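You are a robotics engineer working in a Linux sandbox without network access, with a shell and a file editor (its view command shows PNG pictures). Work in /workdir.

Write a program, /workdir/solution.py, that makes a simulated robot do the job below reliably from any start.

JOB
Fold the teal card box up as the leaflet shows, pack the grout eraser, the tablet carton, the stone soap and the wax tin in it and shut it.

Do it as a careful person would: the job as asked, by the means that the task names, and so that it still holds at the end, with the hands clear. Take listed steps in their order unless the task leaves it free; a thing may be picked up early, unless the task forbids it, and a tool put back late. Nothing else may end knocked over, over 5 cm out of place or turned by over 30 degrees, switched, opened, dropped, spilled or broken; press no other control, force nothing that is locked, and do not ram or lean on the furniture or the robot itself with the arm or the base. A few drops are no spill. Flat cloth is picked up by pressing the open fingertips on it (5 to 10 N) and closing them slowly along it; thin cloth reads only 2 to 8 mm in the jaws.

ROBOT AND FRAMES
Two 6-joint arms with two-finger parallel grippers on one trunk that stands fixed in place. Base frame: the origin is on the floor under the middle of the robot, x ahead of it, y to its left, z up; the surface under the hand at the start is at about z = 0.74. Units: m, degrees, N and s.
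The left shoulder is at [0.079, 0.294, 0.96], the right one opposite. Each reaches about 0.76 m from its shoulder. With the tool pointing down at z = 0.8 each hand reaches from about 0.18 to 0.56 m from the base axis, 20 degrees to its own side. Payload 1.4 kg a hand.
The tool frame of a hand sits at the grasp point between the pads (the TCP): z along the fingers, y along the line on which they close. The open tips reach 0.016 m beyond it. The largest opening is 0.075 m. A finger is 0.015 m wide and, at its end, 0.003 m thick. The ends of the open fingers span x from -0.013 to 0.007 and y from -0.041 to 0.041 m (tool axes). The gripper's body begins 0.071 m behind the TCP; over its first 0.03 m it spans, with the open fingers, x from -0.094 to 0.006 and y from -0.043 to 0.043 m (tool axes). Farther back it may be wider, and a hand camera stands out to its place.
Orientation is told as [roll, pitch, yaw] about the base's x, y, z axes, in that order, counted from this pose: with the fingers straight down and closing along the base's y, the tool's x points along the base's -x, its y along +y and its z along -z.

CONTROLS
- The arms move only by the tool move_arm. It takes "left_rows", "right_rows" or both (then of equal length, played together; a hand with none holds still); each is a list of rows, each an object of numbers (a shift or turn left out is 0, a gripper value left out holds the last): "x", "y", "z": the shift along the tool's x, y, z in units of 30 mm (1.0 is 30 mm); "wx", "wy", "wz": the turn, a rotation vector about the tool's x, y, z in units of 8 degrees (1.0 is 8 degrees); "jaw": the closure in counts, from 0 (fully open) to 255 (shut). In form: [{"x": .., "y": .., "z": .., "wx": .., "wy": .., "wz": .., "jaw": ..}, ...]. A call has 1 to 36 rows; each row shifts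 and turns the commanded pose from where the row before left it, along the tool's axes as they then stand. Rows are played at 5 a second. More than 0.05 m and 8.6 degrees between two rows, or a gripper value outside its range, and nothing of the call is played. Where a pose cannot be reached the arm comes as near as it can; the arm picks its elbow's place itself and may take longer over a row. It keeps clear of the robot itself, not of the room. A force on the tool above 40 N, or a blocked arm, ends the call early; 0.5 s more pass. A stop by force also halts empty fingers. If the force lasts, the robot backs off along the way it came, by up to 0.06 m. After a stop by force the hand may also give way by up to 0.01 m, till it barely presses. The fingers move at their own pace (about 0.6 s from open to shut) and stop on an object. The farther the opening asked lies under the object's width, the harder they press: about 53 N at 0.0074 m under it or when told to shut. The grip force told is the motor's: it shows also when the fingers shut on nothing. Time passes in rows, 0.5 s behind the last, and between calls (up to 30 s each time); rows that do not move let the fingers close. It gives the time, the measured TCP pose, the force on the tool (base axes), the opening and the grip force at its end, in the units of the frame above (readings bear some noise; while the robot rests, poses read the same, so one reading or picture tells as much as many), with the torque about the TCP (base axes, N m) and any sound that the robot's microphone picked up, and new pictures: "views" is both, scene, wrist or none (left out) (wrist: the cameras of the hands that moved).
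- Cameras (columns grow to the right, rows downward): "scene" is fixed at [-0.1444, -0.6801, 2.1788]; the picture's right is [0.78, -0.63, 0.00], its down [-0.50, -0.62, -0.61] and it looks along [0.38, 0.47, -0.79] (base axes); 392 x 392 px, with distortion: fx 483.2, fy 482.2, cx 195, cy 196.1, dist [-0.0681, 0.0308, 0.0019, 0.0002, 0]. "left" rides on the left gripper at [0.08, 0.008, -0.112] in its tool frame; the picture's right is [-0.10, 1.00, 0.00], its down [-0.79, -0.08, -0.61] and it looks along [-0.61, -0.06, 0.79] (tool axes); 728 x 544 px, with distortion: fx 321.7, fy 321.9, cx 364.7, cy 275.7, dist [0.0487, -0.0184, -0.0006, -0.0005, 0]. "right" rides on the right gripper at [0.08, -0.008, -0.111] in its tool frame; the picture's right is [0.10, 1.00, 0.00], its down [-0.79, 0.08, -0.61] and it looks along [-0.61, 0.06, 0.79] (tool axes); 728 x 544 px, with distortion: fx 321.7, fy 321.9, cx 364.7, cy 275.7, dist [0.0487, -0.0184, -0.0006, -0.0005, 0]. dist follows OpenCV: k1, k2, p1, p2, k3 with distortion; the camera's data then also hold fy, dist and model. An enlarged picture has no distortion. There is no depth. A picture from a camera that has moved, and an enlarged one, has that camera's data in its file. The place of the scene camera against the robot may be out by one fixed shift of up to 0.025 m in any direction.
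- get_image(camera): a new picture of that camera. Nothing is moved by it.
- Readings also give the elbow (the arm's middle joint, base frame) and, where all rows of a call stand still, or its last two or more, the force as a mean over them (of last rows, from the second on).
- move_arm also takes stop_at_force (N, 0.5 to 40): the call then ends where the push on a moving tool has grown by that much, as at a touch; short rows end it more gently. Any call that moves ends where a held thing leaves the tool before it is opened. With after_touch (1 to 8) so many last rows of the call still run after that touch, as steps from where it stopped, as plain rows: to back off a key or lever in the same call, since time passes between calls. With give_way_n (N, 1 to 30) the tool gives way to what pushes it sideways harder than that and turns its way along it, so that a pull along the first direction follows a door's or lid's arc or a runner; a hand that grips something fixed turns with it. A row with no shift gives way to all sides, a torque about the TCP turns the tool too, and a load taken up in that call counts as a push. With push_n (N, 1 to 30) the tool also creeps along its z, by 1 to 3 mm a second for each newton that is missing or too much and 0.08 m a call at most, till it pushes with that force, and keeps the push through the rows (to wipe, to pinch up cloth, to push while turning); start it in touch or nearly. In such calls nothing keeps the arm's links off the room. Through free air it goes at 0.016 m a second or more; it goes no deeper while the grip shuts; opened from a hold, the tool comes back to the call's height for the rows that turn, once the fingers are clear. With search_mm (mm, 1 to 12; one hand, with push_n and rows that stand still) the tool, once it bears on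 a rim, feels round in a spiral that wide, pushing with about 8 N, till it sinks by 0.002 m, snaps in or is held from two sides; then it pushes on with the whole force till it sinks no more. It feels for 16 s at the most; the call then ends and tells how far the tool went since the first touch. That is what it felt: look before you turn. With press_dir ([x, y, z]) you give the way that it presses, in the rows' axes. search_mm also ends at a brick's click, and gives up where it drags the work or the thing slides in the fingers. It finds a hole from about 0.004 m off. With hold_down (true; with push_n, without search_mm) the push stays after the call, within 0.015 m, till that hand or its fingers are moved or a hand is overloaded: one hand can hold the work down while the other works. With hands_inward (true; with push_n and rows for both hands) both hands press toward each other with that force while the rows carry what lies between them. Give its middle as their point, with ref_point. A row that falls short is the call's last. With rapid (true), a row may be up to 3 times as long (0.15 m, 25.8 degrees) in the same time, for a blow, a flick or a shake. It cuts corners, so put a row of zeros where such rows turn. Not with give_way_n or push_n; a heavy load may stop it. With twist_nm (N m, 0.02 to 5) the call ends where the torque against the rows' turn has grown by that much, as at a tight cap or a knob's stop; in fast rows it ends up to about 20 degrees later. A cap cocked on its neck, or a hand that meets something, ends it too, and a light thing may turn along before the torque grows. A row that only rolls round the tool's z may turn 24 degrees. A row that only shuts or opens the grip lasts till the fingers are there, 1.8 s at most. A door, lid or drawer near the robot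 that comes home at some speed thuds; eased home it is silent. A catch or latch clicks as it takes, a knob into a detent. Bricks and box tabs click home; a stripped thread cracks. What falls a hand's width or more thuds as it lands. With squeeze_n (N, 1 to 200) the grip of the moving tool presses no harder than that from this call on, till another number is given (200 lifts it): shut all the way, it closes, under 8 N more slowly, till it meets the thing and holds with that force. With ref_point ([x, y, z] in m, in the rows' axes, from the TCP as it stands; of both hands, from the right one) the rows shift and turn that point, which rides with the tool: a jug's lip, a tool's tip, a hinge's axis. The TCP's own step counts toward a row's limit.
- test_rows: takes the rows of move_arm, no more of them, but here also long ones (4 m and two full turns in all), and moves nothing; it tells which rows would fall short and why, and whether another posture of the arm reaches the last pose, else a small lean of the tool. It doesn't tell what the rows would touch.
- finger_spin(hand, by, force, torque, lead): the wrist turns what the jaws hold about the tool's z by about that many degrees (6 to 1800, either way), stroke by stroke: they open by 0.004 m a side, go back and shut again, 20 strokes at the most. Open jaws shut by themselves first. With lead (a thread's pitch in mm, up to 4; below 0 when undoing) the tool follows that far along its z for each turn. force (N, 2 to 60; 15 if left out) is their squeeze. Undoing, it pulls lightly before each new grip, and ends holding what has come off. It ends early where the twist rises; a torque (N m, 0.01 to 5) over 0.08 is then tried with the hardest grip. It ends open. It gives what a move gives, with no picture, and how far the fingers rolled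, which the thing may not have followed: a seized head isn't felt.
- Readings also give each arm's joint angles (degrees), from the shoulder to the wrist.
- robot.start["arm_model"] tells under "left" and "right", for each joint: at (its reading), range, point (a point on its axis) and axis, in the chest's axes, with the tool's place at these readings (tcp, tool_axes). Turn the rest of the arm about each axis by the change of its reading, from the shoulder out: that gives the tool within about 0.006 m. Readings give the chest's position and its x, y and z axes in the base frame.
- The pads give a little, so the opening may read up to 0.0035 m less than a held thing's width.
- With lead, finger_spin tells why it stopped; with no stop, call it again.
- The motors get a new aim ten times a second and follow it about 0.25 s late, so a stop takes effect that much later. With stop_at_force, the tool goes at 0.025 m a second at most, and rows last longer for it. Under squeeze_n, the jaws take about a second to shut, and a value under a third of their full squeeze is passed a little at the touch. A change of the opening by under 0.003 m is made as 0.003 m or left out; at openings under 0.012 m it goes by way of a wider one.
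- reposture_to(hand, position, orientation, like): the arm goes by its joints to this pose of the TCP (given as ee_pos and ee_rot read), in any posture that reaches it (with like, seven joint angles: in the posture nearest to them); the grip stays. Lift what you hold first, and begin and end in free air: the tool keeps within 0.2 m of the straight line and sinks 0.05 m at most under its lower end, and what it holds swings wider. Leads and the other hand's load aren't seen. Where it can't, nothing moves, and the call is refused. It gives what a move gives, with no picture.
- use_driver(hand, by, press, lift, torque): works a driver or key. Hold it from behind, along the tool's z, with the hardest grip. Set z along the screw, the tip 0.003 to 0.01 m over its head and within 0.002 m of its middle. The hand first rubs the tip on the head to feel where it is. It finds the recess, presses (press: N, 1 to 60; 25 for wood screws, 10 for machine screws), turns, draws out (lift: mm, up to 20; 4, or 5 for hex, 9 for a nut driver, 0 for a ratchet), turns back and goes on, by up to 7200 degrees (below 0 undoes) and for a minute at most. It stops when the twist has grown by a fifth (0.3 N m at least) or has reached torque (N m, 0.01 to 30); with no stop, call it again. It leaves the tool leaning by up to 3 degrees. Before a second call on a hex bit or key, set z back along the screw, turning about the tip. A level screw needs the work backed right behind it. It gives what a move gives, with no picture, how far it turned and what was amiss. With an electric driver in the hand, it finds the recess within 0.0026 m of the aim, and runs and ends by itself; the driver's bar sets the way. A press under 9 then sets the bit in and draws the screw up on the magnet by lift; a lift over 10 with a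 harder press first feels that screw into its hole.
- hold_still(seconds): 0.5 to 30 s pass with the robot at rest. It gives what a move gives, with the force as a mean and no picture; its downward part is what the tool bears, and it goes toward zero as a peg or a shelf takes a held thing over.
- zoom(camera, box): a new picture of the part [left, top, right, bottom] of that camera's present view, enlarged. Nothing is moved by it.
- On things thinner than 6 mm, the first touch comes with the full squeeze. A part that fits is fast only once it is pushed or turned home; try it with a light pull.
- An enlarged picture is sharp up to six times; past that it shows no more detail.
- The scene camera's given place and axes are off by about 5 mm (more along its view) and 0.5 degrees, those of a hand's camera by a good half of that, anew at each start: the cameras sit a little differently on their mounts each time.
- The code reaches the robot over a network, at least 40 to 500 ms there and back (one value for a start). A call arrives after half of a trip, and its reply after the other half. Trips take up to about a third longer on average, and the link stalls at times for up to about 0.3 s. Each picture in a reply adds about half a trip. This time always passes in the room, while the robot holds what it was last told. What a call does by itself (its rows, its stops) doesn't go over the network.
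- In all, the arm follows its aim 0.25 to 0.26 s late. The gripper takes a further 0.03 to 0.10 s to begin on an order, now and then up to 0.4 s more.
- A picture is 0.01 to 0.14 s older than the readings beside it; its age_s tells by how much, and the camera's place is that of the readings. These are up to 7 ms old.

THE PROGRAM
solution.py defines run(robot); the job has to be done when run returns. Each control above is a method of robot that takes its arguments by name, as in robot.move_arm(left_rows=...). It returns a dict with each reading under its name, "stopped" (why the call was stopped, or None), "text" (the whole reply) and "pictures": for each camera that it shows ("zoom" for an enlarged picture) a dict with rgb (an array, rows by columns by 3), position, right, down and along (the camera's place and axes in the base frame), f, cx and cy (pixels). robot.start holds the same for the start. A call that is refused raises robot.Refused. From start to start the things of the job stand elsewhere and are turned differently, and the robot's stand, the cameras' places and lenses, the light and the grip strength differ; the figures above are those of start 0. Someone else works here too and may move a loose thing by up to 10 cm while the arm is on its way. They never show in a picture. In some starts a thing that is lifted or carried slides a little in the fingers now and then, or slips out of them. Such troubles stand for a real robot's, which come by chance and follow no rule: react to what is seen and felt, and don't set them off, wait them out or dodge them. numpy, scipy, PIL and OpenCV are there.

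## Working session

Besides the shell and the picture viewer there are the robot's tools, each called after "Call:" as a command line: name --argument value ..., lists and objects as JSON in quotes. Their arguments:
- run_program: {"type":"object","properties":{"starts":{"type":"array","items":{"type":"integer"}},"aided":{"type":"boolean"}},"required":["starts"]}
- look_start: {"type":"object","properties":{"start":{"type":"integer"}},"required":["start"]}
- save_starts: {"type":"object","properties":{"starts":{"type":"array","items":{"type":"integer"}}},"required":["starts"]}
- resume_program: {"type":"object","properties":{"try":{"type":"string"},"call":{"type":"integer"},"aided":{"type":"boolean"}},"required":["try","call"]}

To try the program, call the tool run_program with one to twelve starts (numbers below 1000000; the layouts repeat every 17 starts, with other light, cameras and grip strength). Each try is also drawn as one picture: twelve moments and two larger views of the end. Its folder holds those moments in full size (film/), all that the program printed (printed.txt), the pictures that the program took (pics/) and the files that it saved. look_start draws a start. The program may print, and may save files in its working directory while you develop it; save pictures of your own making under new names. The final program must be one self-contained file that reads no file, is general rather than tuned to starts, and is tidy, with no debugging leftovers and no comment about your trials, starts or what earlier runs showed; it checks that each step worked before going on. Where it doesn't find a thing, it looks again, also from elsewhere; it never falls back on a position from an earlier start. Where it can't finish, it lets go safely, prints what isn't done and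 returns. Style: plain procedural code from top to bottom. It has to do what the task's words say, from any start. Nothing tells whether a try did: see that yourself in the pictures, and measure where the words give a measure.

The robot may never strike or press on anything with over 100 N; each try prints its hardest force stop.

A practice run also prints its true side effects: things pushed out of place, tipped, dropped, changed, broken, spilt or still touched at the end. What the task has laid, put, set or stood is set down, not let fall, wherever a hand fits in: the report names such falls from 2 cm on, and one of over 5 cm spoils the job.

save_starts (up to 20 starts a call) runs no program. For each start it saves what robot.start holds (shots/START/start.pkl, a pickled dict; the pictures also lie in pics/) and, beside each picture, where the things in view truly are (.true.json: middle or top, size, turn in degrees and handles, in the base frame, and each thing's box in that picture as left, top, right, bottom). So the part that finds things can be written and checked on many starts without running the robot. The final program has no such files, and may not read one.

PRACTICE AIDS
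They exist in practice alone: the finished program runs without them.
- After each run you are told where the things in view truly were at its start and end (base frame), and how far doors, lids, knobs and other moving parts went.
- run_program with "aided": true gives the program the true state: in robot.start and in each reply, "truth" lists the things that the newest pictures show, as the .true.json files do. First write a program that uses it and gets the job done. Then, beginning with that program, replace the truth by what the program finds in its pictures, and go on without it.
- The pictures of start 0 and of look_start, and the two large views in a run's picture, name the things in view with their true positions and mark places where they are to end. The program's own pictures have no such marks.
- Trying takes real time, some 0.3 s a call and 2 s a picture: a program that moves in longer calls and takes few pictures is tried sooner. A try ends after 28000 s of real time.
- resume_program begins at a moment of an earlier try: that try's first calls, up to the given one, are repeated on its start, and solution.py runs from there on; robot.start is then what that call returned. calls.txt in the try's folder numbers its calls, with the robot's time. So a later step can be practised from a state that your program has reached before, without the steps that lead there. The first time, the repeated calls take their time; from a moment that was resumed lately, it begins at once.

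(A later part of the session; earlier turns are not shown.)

```bash
cd /workdir; cat src/e_fold.py
```

```text
# ---------------------------------------------------------------- shifting the box

SIDES_PLACE = (335, 340, -82)
EARS_PLACE = (415, 290, 0)
LIFTING_PLACE = (385, 225, -12)
FRONT_PLACE = (320, 165, -22)
WINGS_PLACE = (345, 170, -85)
LID_PLACE = (300, 310, -90)
FLAP_PLACE = (315, 140, -28)
PACKING_PLACES = [(315, 115, 0), (330, 235, 0)]


def drag(spots, press, pull):
    """Set the left fingertips down on the first of these spots and lead them through the others."""
    home = shoulderward("left", pose(p=spots[0]))
    for lean, spin in product((8, 16, 0, 24, -12, 32), (0, 40, -40, 75, -75)):
        R = leaning(home, lean, turn(spin * Z) @ home)
        ways = [way(spots[0] + 45 * Z, R, jaw=0), way(spots[0] + 6 * Z, R), way(spots[0], R, -press * Z, rows=2)]
        ways += [way(b, R, pull * unit(b - a) - press * Z, step=16) for a, b in zip(spots, spots[1:])]
        if reachable("left", ways):
            approach("left", ways[0])
            return move("left", ways[1:] + [way(spots[-1], R, rows=2), way(spots[-1] + 45 * Z, R)])
    raise Trouble("the blank is out of reach")


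def slide_blank(goal):
    """One step toward the goal: drag the flat blank by its floor, or shove it round by a front ear."""
    pivot, swing = vec(0, 140, 0), np.clip(goal[2] - yaw_of(world.box), -38, 38)
    swing *= abs(swing) > 8
    place = on_table(*goal[:2], yaw_of(world.box) + swing) @ about(pivot, -swing * Z)
    shift = (inverse(world.box) @ place)[:3, 3] * (1, 1, 0)
    if not swing or np.linalg.norm(shift) > 45:
        spot = shoulderward("left") * (45, 30, 0) + CARD * Z
        drag([spot, spot + shift + 14 * unit(shift)], 10, 5)
    else:
        angles = np.linspace(0, swing * 1.15 + 4 * np.sign(swing), 7)
        drag([apply(about(pivot, a * Z), (-np.sign(swing) * 139, -85, 0)) for a in angles], 3, 2)


def side_grip(name, y=0, pitch=0, camera=-Y):
    """A grip from above on a standing side."""
    frame, angle = crease_frame(name), world.folds[name]
    R = astride(angle, np.sign(frame[:3, 1] @ camera), pitch)
    return placed(frame, [way(along(angle) * 14 + y * frame[1, :3], R)])[0]


def take(hand, grip):
    approach(hand, way(grip.p - 60 * grip.R[:, 2], grip.R, jaw=36))
    move(hand, [way(grip.p, grip.R, step=15), way(grip.p, grip.R, jaw=0, rows=3)])


def carry(hand, grip, tilt=np.eye(4), press=0):
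    """Bring the gripped box to where world.box says, tilted or pressed down."""
    move(hand, placed(tilt, [way(grip.p, grip.R, -press * Z, step=16, rows=3)]))


def move_box(place):
    """Slide the box to a place by one of its sides, in stages if the wrist can't turn that far."""
    now = vec(*world.box[:2, 3], yaw_of(world.box))
    for share, name, camera, pitch in product((1, 0.5), ("side-", "side+"), (-Y, Y), (0, 12)):
        grip, q = side_grip(name, 0, pitch, camera), None
        stages = [on_table(*now + (place - now) * s) for s in np.linspace(0, share, 4)]
        if all((q := joints_for("left", grip, box, q, 6)) is not None and clear_of_body("left", q) for box in stages):
            take("left", grip)
            world.box = stages[-1]
            carry("left", grip)
            return let_go("left")
    raise Trouble("no grip on the box will carry it")


def let_go(hand, opening=36):
    p, R = aimed(hand)
    move(hand, [way(p, R), way(p, R, jaw=opening, rows=3), way(p - 65 * R[:, 2], R, step=25)])


# ---------------------------------------------------------------- folding

def astride(angle, side, pitch=0):
    """Tool axes in a crease's frame for fingers on both faces of a panel at this angle, the camera to one side."""
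    return tool(-along(angle) * np.cos(np.radians(pitch)) - side * Y * np.sin(np.radians(pitch)), side * Y)


def pry(hand, name, length, roll=40, press=22, back=22, squeeze=12, pace=5):
    """Start a flat panel: one fingertip pins the card behind the crease while the other lifts the panel's edge."""
    frame = crease_frame(name)
    side = np.sign(shoulderward(hand, frame)[1])
    outer, opening = np.sign(astride(90, side)[0, 1]), min(length + back + 8, 75)
    edge, R = vec(length + 5, 0, -CARD / 2), astride(87.5, side)
    middle = edge + (-opening / 2, 0, CARD / 2)
    approach(hand, placed(frame, [way(middle + 35 * Z, R, jaw=opening)])[0])
    move(hand, placed(frame, [way(middle + 6 * Z, R)]))
    settle(hand)
    move(hand, placed(frame, [way(middle, R, -press * 0.7 * Z, rows=3), way(middle, R, -press * 0.7 * Z, jaw=0, rows=2)]),
         squeeze_n=squeeze)
    width = world.reply[hand + "_opening"] * 1000
    pinned = vec(length - width - 1.5, 0, CARD / 2)
    move(hand, placed(frame, [way(pinned, astride(90 + angle, side), -press * Z, finger(-outer, width))
                              for angle in np.arange(roll, -2, -pace)[::-1]]))
    move(hand, placed(frame, [way(pinned, astride(90 + roll, side), -6 * Z, finger(-outer), jaw=75, rows=2),
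                              way(pinned + 45 * Z, astride(100, side), at=finger(-outer))]), squeeze_n=200)


def bend(hand, name, top, dwell, pitch=15, offset=0, depth=21, stiffness=5):
    """Take a panel between the fingers and bend it far past upright against the table, as card springs back."""
    now, flat = crease_frame(name), crease_frame(name, {})
    side, angle = np.sign(shoulderward(hand, now)[1]), max(world.folds[name], 40)
    foot, R, outer = offset * side * Y, astride(angle, side, pitch), np.sign(astride(90, side)[0, 1])

    def held(angle, load=0):
        return way(foot + along(angle) * depth, astride(angle, side, pitch), -(2 + load / 110) * Z, moment=-load * Y)

    if world.folds[name] < 36:
        low, tip, length = max(3 - now[2, 3] / 2, -10), finger(outer, 34), PANELS[name].length
        ways = [way(foot + (length + 17, 0, 40), R, at=tip, jaw=34), way(foot + (length + 13, 0, low), R, at=tip),
                way(foot + (length - 15, 0, low), R, at=tip, step=10), way(held(angle).p, R, jaw=10, rows=3)]
    else:
        ways = [way(foot + along(angle) * 75, R, jaw=36), way(held(angle).p, R, step=12)]
    ways = placed(now, ways + [way(held(angle).p, R, jaw=0, rows=2)])
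    approach(hand, ways[0])
    angles = np.linspace(angle + 10, top, int((top - angle) / 6.5))
    move(hand, ways[1:] + placed(flat, [held(a, stiffness * a / 2) for a in angles]))
    wait(dwell)
    rest = 0.6 * top
    R = astride(rest, side, pitch)
    move(hand, placed(flat, [held(a) for a in np.linspace(top, rest, 9)[1:]])
         + placed(now, [way(held(rest).p, R), way(held(rest).p, R, jaw=30, rows=2), way(foot + along(rest) * 80, R)]))


def pinch_flat(hand, frame, R, edge, arc, gap, squeeze, dwell):
    """One finger sweeps a panel round its crease, the other comes behind the panel it hangs on, and they close."""
    inner, (x, y, _) = np.sign(R[2, 1]), arc[-1]
    ways = [way(p, R, at=edge + inner * gap / 2 * Y, jaw=gap, step=13) for p in arc]
    move(hand, placed(frame, ways))
    move(hand, placed(frame, [way((x, y, CARD / 2), R, at=edge, jaw=0, rows=3), way((x, y, CARD / 2), R, at=edge, rows=2)]),
         squeeze_n=squeeze)
    wait(dwell)
    thickness = world.reply[hand + "_opening"] * 1000
    clear = vec(x, y, gap / 2 - 3)
    move(hand, placed(frame, [way(clear, R, at=edge, jaw=gap, rows=2), way(clear - 70 * R[:, 2], R, at=edge, step=25)]),
         squeeze_n=200)
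    return thickness


def fold_ear(hand, name, pitch=25, gap=34):
    frame = crease_frame(name, {"side" + name[-1]: 84})
    up = np.sign(frame[2, 1]) * Y
    R, edge, top = tool(-up + np.tan(np.radians(pitch)) * X, -X), vec(4, 0, -16), 18 * up
    arc = [top + (x, 0, z) for x, z in ((26, -28), (26, 0), (20, 22), (2, 31), (-42, 31))]
    approach(hand, placed(frame, [way(arc[0] + 50 * up, R, at=edge + np.sign(R[2, 1]) * gap / 2 * Y, jaw=gap)])[0])
    return pinch_flat(hand, frame, R, edge, arc, gap, 20, 2)


def chain_way(y, z, lean, opening, force=(0, 0), **more):
    """The right hand's inner fingertip at a point of the front wall's path."""
    R = leaning(-Y, lean, -X)
    return way((10, y, z), R, (0, *force), finger(np.sign(R[1, 1]), opening), opening, **more)


def start_front():
    """The left hand tips the box up so that the right can get a finger under the front and bend it up."""
    grip, tilt = side_grip("side-", 15, -15), about(vec(0, 115, 0), -11 * X)
    take("left", grip)
    carry("left", grip, tilt)
    world.box = on_table(*LIFTING_PLACE)
    carry("left", grip, tilt)
    approach("right", chain_way(-185, 45, 48, 0))
    move("right", [chain_way(-168, 22, 48, 0), chain_way(-138, 18, 48, 0)])
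    carry("left", grip, press=12)
    move("right", [chain_way(-130, 45, 42, 0, (1.5, 2)), chain_way(-108, 70, 38, 0, (2.5, 2)),
                   chain_way(-78, 76, 34, 0, (4, 0))])
    wait(2)
    move("right", [chain_way(-125, 52, 40, 0), chain_way(-175, 60, 40, 0), chain_way(-185, 120, 30, 0, step=30)])
    park("right")
    world.box = on_table(*FRONT_PLACE)
    carry("left", grip)
    let_go("left")


def lock_front():
    """Push the front over the ears, press its inner wall down and pinch it till the tabs click."""
    hold_floor("left", (0, 28), leaning(Y, 38, -X))
    approach("right", chain_way(-165, 75, 32, 0))
    move("right", [chain_way(-140, 42, 32, 0), chain_way(-112, 70, 32, 0, (2.5, 2)), chain_way(-75, 88, 30, 0, (3.5, 0))])
    move("right", [chain_way(-40, 80, 26, 20, (3, -2.5)), chain_way(-28, 62, 22, 50, (1, -5)),
                   chain_way(-27, 48, 20, 50, (0, -7))])
    move("right", [chain_way(-32, 32, 15, 40, (0, -8), rows=2), chain_way(-43, 22, 8, 27, (0, -6), rows=2),
                   chain_way(-53, 17, 0, 16, (0, -4), rows=2), chain_way(-63, 17, 0, 0, (0, -4), rows=3)])
    let_go("right")
    park("right")
    lift_off("left")


def side_holder(hand):
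    """Pin the floor, leaning out to the hand's own side and away from the lid."""
    out = -SIDE[hand] * X
    hold_floor(hand, 12 * out[:2], leaning(out - 0.3 * Y, 40, out - 0.3 * Y), 16)


def back_way(back, out, below, force=0):
    """The left hand's shut fingers under the lid's edge near its hinge, as the back wall rises."""
    T = about(PANELS["back"].point, back * X)
    R = tool(vec(1.6, 0.2, -1), T[:3, :3] @ -Y)
    return way(apply(T, (-82 - out, 134, -below)), R, force * T[:3, 2], jaw=0)


def raise_back():
    """The right hand tips the box up so that the left can get under the lid and raise the back wall."""
    grip, tilt = side_grip("side+", 0, 8), about(vec(0, -66.5, 0), 14 * X)
    take("right", grip)
    carry("right", grip, tilt)
    under = placed(tilt, [back_way(0, *spot) for spot in ((55, -10), (45, 26), (4, 28))])
    approach("left", under[0])
    move("left", under[1:])
    carry("right", grip, press=14)
    move("left", [back_way(back, 2, below, force) for back, below, force in ((40, 20, 3), (60, 14, 4), (78, 8, 5), (92, 3, 6))])
    wait(3)
    move("left", [back_way(70, 2, 14), back_way(50, 4, 22), back_way(50, 50, 14)])
    park("left")
    let_go("right")


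def lid_way(back, lid, reach, push=0, press=0, rows=1):
    """The left hand's shut fingertips on the lid, so far from its hinge, pushing forward and pressing down."""
    frame = crease_frame("lid", {"back": back}) @ pose(turn(-lid * Y))
    return way(apply(frame, (reach, 0, -2)), leaning(Y, np.clip(190 - back - lid, 20, 48), -X), (0, -push, -press),
               jaw=0, rows=rows)


def front_way(y, z, push=0, press=0, rows=1):
    return way((0, y, z), leaning(-Y, 50, -X), (0, push, -press), jaw=0, rows=rows)


def shut_lid():
    """The left pushes the back upright and the lid over; the right stops the box and then tucks the flap in."""
    approach("right", front_way(-100, 75))
    move("right", [front_way(-85, 38), front_way(-70, 38, 3)])
    start = lid_way(world.folds["back"] - 6, world.folds["lid"], 100)
    approach("left", way(start.p + (0, 55, 25), start.R, jaw=0))
    move("left", [way(start.p + (0, 45, 0), start.R), start, lid_way(52, 12, 80, 2, 0), lid_way(56, 12, 50, 2.5, 1),
                  lid_way(62, 12, 30, 3.5, 2), lid_way(77, 16, 30, 5, 2.5), lid_way(91, 21, 30, 6.5, 3, rows=2)])
    move("left", [lid_way(91, 40, 30, 6, 5, rows=2), lid_way(91, 58, 30, 5.5, 8, rows=2), lid_way(90, 75, 30, 3.5, 12, rows=3)])
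    move("right", [front_way(-90, 38), front_way(-85, 57), front_way(-55, 57, 2, rows=4)])
    move("left", [lid_way(90, 80, 30, 3, 13, rows=2)])
    move("right", [front_way(-85, 60), front_way(-85, 100), front_way(-35, 95), front_way(-35, 48, press=6, rows=4)])
    lift_off("left", 120)
    park("left")
    wait(20)
    lift_off("right", 120)
```

```bash
cd /workdir; cat src/f_pack.py src/g_main.py dev/devlib.py dev/m1.py
```

```text
# ---------------------------------------------------------------- packing

GOODS = {"tablet carton": SimpleNamespace(size=(66, 42, 19), slot=(-36, 25)),
         "stone soap": SimpleNamespace(size=(62, 38, 18), slot=(37, 28)),
         "grout eraser": SimpleNamespace(size=(58, 30, 19), slot=(-36, -24)),
         "wax tin": SimpleNamespace(size=(44, 44, 19), slot=(37, -22))}


def grips(hand, frame, yaws, pitch):
    """The most upright tool axes, with this pitch, for a grip across the y axis of a thing that lies at frame."""
    for tilt, yaw in product((0, 4, -4, 8, -8), yaws):
        R = turn(yaw * Z) @ turn(tilt * X) @ leaning(X, pitch, X)
        q = joints_for(hand, way((0, 0, 5), R), frame, margin=4)
        if q is not None and joints_for(hand, way((0, 0, 65), R), frame, q) is not None:
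            return R, abs(tilt)
    return None


def plan_packing(name, lying, box):
    """A hand, and tool axes for taking a thing and for setting it down, that tilt it as little as may be."""
    slot, round_one, plans = box @ pose(p=(*GOODS[name].slot, CARD)), name == "wax tin", []
    for hand in ("right", "left"):
        pitches = (0, 7, 14, 21, 28)
        takes = {p: grips(hand, lying, range(0, 360, 30 if round_one else 180), p) for p in pitches}
        puts = {p: grips(hand, slot, (0, 180, 30, -30, 150, 210)[:6 if round_one else 2], p) for p in pitches}
        for a, b in product(pitches, pitches):
            if takes[a] and puts[b] and abs(a - b) < 10:
                plans.append((abs(a - b) + 0.1 * a + takes[a][1] + puts[b][1], hand, takes[a][0], puts[b][0]))
        if plans:
            return min(plans, key=lambda plan: plan[0])[1:]
    return None


def pack(name):
    lying, width = world.goods[name], GOODS[name].size[1]
    plan = plan_packing(name, lying, world.box)
    if plan is None:
        raise Trouble(f"the {name} is out of reach")
    hand, pick, put = plan
    park(OTHER[hand])
    frame = inverse(world.box) @ lying
    approach(hand, placed(frame, [way(65 * Z, pick, jaw=min(width + 24, 75))])[0])
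    move(hand, placed(frame, [way(28 * Z, pick)]))
    settle(hand)
    move(hand, placed(frame, [way(6 * Z, pick, step=10), way(6 * Z, pick, jaw=0, rows=5)]), squeeze_n=25)
    move(hand, placed(frame, [way(65 * Z, pick)]))
    if abs(world.reply[hand + "_opening"] * 1000 - width + 1.5) > 5:
        raise Trouble(f"the {name} isn't in the fingers")
    slot = vec(*GOODS[name].slot, CARD)
    approach(hand, way(slot + 65 * Z, put))
    move(hand, [way(slot + 32 * Z, put)])
    settle(hand)
    move(hand, [way(slot + 6 * Z, put, step=10), way(slot + 6 * Z, put, jaw=width + 7, rows=3), way(slot + 75 * Z, put)])


# ---------------------------------------------------------------- the job

def back_off():
    """Let go, and draw low hands back along their fingers and up."""
    for hand in HANDS:
        rebase(hand)
    for hand in HANDS:
        p, R = aimed(hand)
        if p[2] < 130:
            gripping = world.arms[hand].jaw > 250 and world.reply[hand + "_opening"] > 0.001
            away = p - 60 * R[:, 2]
            ways = [way(p, R, jaw=world.reply[hand + "_opening"] * 1000 + 25 if gripping else None, rows=3),
                    way(away, R), way(away + 50 * Z, R)]
            play({hand: trace(hand, ways, world.arms[hand].q, np.zeros(6), world.box)[0]})


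def attempt(what, done, step, *arguments, tries=3):
    """Do a step and look at the result, again if need be."""
    for _ in range(tries):
        if done():
            return
        try:
            step(*arguments)
        except (Trouble, world.robot.Refused) as trouble:
            print(f"Trouble with {what}: {trouble}")
            back_off()
        survey()
    if not done():
        raise Trouble(what)


def lies_at(place, shift=25, swing=9):
    offset = inverse(on_table(*place)) @ world.box
    return np.linalg.norm(offset[:2, 3]) < shift and abs(yaw_of(offset)) < swing


def folded(angle, *names):
    return lambda: all(world.folds[name] > angle for name in names)


def at_place(place, step, *arguments):
    attempt("moving the box", lambda: lies_at(place), move_box, place, tries=4)
    step(*arguments)


def fold_front_ears():
    hold_floor("right", (0, -145), leaning(-Y, 45, -X))
    for name in ("front ear+", "front ear-"):
        if world.folds[name] < EAR_IN:
            fold_ear("left", name)
    lift_off("right")


def fold_back_ear(hand, name):
    park(hand)
    side_holder(OTHER[hand])
    fold_ear(hand, name)
    park(hand)
    lift_off(OTHER[hand])


EAR_IN = 72


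def raise_sides():
    attempt("sliding the blank", lambda: lies_at(SIDES_PLACE), slide_blank, SIDES_PLACE, tries=20)
    for name in ("side+", "side-"):
        attempt("starting a side", folded(14, name), pry, "left", name, 45, tries=4)
        attempt("raising a side", folded(73, name), bend, "left", name, 133, 16)


def close_front():
    attempt("the front ears", folded(EAR_IN, "front ear+", "front ear-"), at_place, EARS_PLACE, fold_front_ears)
    attempt("starting the front wall", folded(20, "front"), at_place, EARS_PLACE, start_front)
    attempt("locking the front wall", folded(80, "front", "top", "inner"), at_place, FRONT_PLACE, lock_front)


def close_back():
    for hand, name in (("right", "back ear+"), ("left", "back ear-")):
        attempt("a back ear", folded(EAR_IN, name), at_place, WINGS_PLACE, fold_back_ear, hand, name)
    attempt("raising the back wall", folded(25, "back"), at_place, WINGS_PLACE, raise_back)


def shape_lid():
    for name in ("wing-", "wing+"):
        attempt("a lid wing", folded(86, name), at_place, LID_PLACE, bend, "left", name, 154, 20, 15, -10, 19)
    attempt("the lid flap", folded(84, "flap"), at_place, FLAP_PLACE, bend, "left", "flap", 154, 20, 15, 18, 19, 7)
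# ---- dev helpers
import pickle, time, builtins
np.set_printoptions(precision=1,suppress=True,linewidth=220)
SIM=None
import faulthandler
def watchdog(s): faulthandler.dump_traceback_later(s,exit=True,file=open('watchdog.txt','w'))
def snap(tag='',**k):
    if SIM: SIM.snap(tag,**k)
def print(*a): log('PRINT',*a)
def log(*a,**k):
    with open('log.txt','a') as f: builtins.print(*a,file=f)
LIMIT=3300
class Wrap:
    def __init__(s,robot,n=0): s._r=robot; s.n=n; s.start=robot.start; s.Refused=robot.Refused; s.t0=time.time(); watchdog(200)
    def __getattr__(s,name):
        f=getattr(s._r,name)
        def g(**kw):
            watchdog(420); r=f(**kw); s.n+=1; watchdog(200)
            if time.time()-s.t0>LIMIT: raise SystemExit('real time limit')
            x=[l for l in r.get('text','').split('\n') if l and not l.startswith(('t:','left_','right_','chest','left joints allow','right joints allow','truth','stops so far'))]
            if x and name!='get_image': log('   TEXT',' / '.join(x)[:420])
            for t in r.get('truth',[]): world.truth[t['name'].replace('teal card box ','')]=t|{'n':s.n}
            return r
        return g
SHORT={'left side':'side-','right side':'side+','left front ear':'front ear-','right front ear':'front ear+','left back ear':'back ear-','right back ear':'back ear+','front wall':'front','wall top':'top','inner wall':'inner','back wall':'back','lid':'lid'}
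def tname(n):
    if n in SHORT: return SHORT[n]
    if 'wing' in n: return 'wing-' if 'left' in n else 'wing+'
    return 'flap' if 'flap' in n else n
def tfolds(): return {tname(n):t['now'] for n,t in world.truth.items() if 'now' in t}
def tbox():
    b=world.truth['teal card box']; return pose(turn([0,0,b['yaw']]),[b['centre'][0]*1000,b['centre'][1]*1000,740])
def tstate():
    b=world.truth['teal card box']; d=inverse(world.box)@world.gauge@tbox() if hasattr(world,'gauge') else np.eye(4)
    return f"box {d[0,3]:.0f},{d[1,3]:.0f},{turn_of(d[:3,:3])[2]:.0f} z{b['centre'][2]*1000-741:.0f} t{b['tilt']} "+' '.join(f"{tname(n).replace('front ear','fe').replace('back ear','be')}:{t['now']:.0f}{'' if t['n']==world.robot.n else '?'}" for n,t in sorted(world.truth.items()) if 'now' in t and abs(t['now'])>1.5 and not(tname(n) in HIDE and abs(t['now']-91)<6))
def sync(): world.box=world.gauge@tbox(); world.folds=dict.fromkeys(PANELS,0.)|tfolds()
def survey(*a,**k):
    if PICS: dev_pics(PICS>1)
    else: park('right')
    was=tstate(); sync(); log('  SURVEY',tbox()[:2,3].round(),round(yaw_of(tbox())),was,'t',world.reply['t'],'n',world.robot.n)
    if not SIM: dump(f'n{world.robot.n}')
def dump(name): pickle.dump({k:v for k,v in vars(world).items() if k!='robot'}|{'n':world.robot.n,'reply':world.reply|{'pictures':{}}},open(('/tmp/sim/' if SIM else '')+f'ck_{name}.pkl','wb'))
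PICS=False; HIDE=()
def dev_begin(robot):
    world.truth={t['name'].replace('teal card box ',''):t|{'n':0} for t in robot.start.get('truth',[])}; begin(Wrap(robot))
def ckpt(name):
    if SIM: SIM.save(name)
    log('CKPT',name,world.robot.n,'t',world.reply['t'],'real',round(time.time()-world.robot.t0))
    dump(name)
def restore(robot,f=None,local=None):
    """f: remote checkpoint(s) 'NNN/name' (the start is found from the arm model); local: replica checkpoint"""
    if SIM and not local or not SIM and not f:
        dev_begin(robot); which(); world.box=tbox(); world.gauge=np.eye(4)
        if SIM: park('left','right')
        else: dev_calibrate(); ckpt('cal')
        return
    if SIM: SIM.load(local); d=pickle.load(open(f'/tmp/sim/ck_{local}.pkl','rb'))
    else:
        import glob
        C=[pickle.load(open(p,'rb')) for g in f.split() for p in glob.glob('/workdir/runs/%s*/ck_%s.pkl'%tuple(g.split('/')))]
        d=min(C,key=lambda d:sum(np.abs(np.array(d['reply'][h+'_ee_pos'])-robot.start[h+'_ee_pos']).sum() for h in HANDS)+abs(d['reply']['t']-robot.start['t'])/100)
    world.robot=Wrap(robot,d.pop('n')); vars(world).update(d)
_move=move; SPLIT=False; VIEW=None; QUIET=False
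def move(h,ways,**kw):
    import sys
    fr=sys._getframe(1); tag=fr.f_code.co_name
    k=SPLIT if SPLIT and len(ways)>1 else len(ways)
    for i in range(0,len(ways),k):
        part=ways[i:i+k]; w=part[-1]
        try: _move(h,part,**kw)
        finally:
            p,R=in_box(h,w.at); s=f"{h[0]} {w.p.round()} e{(p-w.p).round()} r{turn_of(R@w.R.T).round()} F{(world.box[:3,:3].T@world.reply[h+'_force']).round()} w{world.reply[h+'_opening']*1000:.0f} g{world.reply[h+'_gripper_force']:.0f}".replace('. ',' ').replace('.]',']').replace('-0','0')
            if QUIET and SIM: SIM.quiet()
            if not QUIET: log(world.robot.n,tag,' '.join(s.split()).replace('[ ','['),'|',tstate(),'|',SIM.touch(True) if SIM else '')
            if VIEW is not None: snap(f'{world.robot.n} {tag}',**VIEW)
def dev(**k): globals().update(k)
def pic(*cams):
    for c in cams: world.reply=world.reply|world.robot.get_image(camera=c)
def dev_calibrate():
    world.box=tbox(); S=[]; world.ks=[]
    for h in HANDS[::-1]:
        park(OTHER[h]); play({h:[(world.arms[h].q,np.zeros(6),0)]})
        for q in spread_viewpoints(h,apply(world.box,vec(0,40,0)+70*(h=="right")*shoulderward(h))):
            s=look(h,q); view,W,k=fit_blank(s,inverse(shot_pose(s))@world.box); world.ks.append(int(k)); record(s,'cal')
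            if k>80: S.append((s,view,W))
    r=calibrate(S); log('cal res',world.ks,r.std(0),abs(r).max(1)); world.gauge=world.box@inverse(tbox()); log('gauge',turn_of(world.gauge[:3,:3]),world.box[:3,3]-tbox()[:3,3])
def record(s,tag):
    d=dict(n=world.robot.n,tag=tag,hand=s.hand,q=s.q,camera=shot_pose(s),tool=chain(world.arms[s.hand],s.q)[0],position=s.picture['position'],picture={k:v for k,v in s.picture.items() if k!='rgb'},
      was=(world.box,dict(world.folds)),truth=dict(world.truth),gauge=getattr(world,'gauge',np.eye(4)),opening=world.reply[s.hand+'_opening'],qs={h:true_joints(h) for h in HANDS})
    with open('shots.pkl','ab') as f: pickle.dump(d,f)
def dev_pics(both=True):
    park('right'); T=world.box; world.box=world.gauge@tbox(); c=apply(world.box,(0,45,15)); Q=[first_viewpoint('left',c,az) for az in ((120,100,140,160),(-120,-140,-100,-160))]
    Q=sorted([q for q in Q if q is not None],key=lambda q:abs(q-world.arms['left'].q).max()); F=world.folds
    for q in Q[:1+both]:
        sync()
        if SIM: travel({'left':q})
        else: s=look('left',q); world.box,world.folds=T,F; record(s,'survey')
def gf(h): return f"g{world.reply[h+'_gripper_force']:.0f} o{world.reply[h+'_opening']*1000:.1f}"
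LAY=[(411,209),(420,203),(368,155),(356,309),(412,160),(415,184),(367,-4),(403,191),(413,131),(437,148),(511,164),(435,204),(414,162),(477,55),(358,127),(504,168),(440,210)]
def which():
    if not hasattr(world,'layout'): world.layout=int(np.linalg.norm(np.array(LAY)-tbox()[:2,3],axis=1).argmin())
    return world.layout
def safe(f,*a,**k):
    try: f(*a,**k); return True
    except (Trouble,world.robot.Refused) as e:
        log('TROUBLE',f.__name__,a,e)
        for h in HANDS:
            rebase(h)
            if tool_pose(h)[2,3]<800:
                p,R=aimed(h); move(h,[way(p,R,jaw=75,rows=3),way(p+Z*70,R)],squeeze_n=200)
def dev_goods():
    world.goods={n:world.gauge@pose(turn(t['yaw']*Z),(t['centre'][0]*1000,t['centre'][1]*1000,t['centre'][2]*1000-GOODS[n].size[2]/2)) for n,t in world.truth.items() if n in GOODS}
def gstate():
    dev_goods(); return ' '.join(f"{n.split()[1]}{(inverse(world.box)@T)[:3,3].round()}{yaw_of(inverse(world.box)@T):.0f}t{world.truth[n].get('tilt')}" for n,T in world.goods.items())
ALL=('front','top','inner','front ear+','front ear-','back ear+','back ear-','side+','side-')
def pack_all():
    attempt("moving the box", lambda: lies_at(PACKING_PLACES[0]), move_box, PACKING_PLACES[0], tries=4)
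    park('left')
    dev_goods(); c=np.mean([T[:3,3] for T in world.goods.values()],0)
    for n in GOODS:
        q=first_viewpoint('right',c,(-120,-140,-100,180,-80),(25,35,45),(290,340))
        if q is not None and not SIM: record(look('right',q),'tray')
        dev_goods(); pack(n); log(gstate())
    survey()
_settle=settle
def settle(h,*a,**k):
    import sys
    _settle(h,*a,**k)
    if sys._getframe(1).f_code.co_name=='pack' and not SIM: record(look(h),'hover')
def run(robot):
    restore(robot); dev(PICS=1,QUIET=bool(SIM),HIDE=ALL)
    if not SIM and which()%2: dev(PICS=2)
    for f in (raise_sides,close_front,close_back,shape_lid,pack_all):
        try: f()
        except Trouble as t: log('FAILED',t); return
        ckpt(f.__name__)
    park('left'); dev(SPLIT=3); shut_lid(); survey(); wait(5); log(tstate())
```

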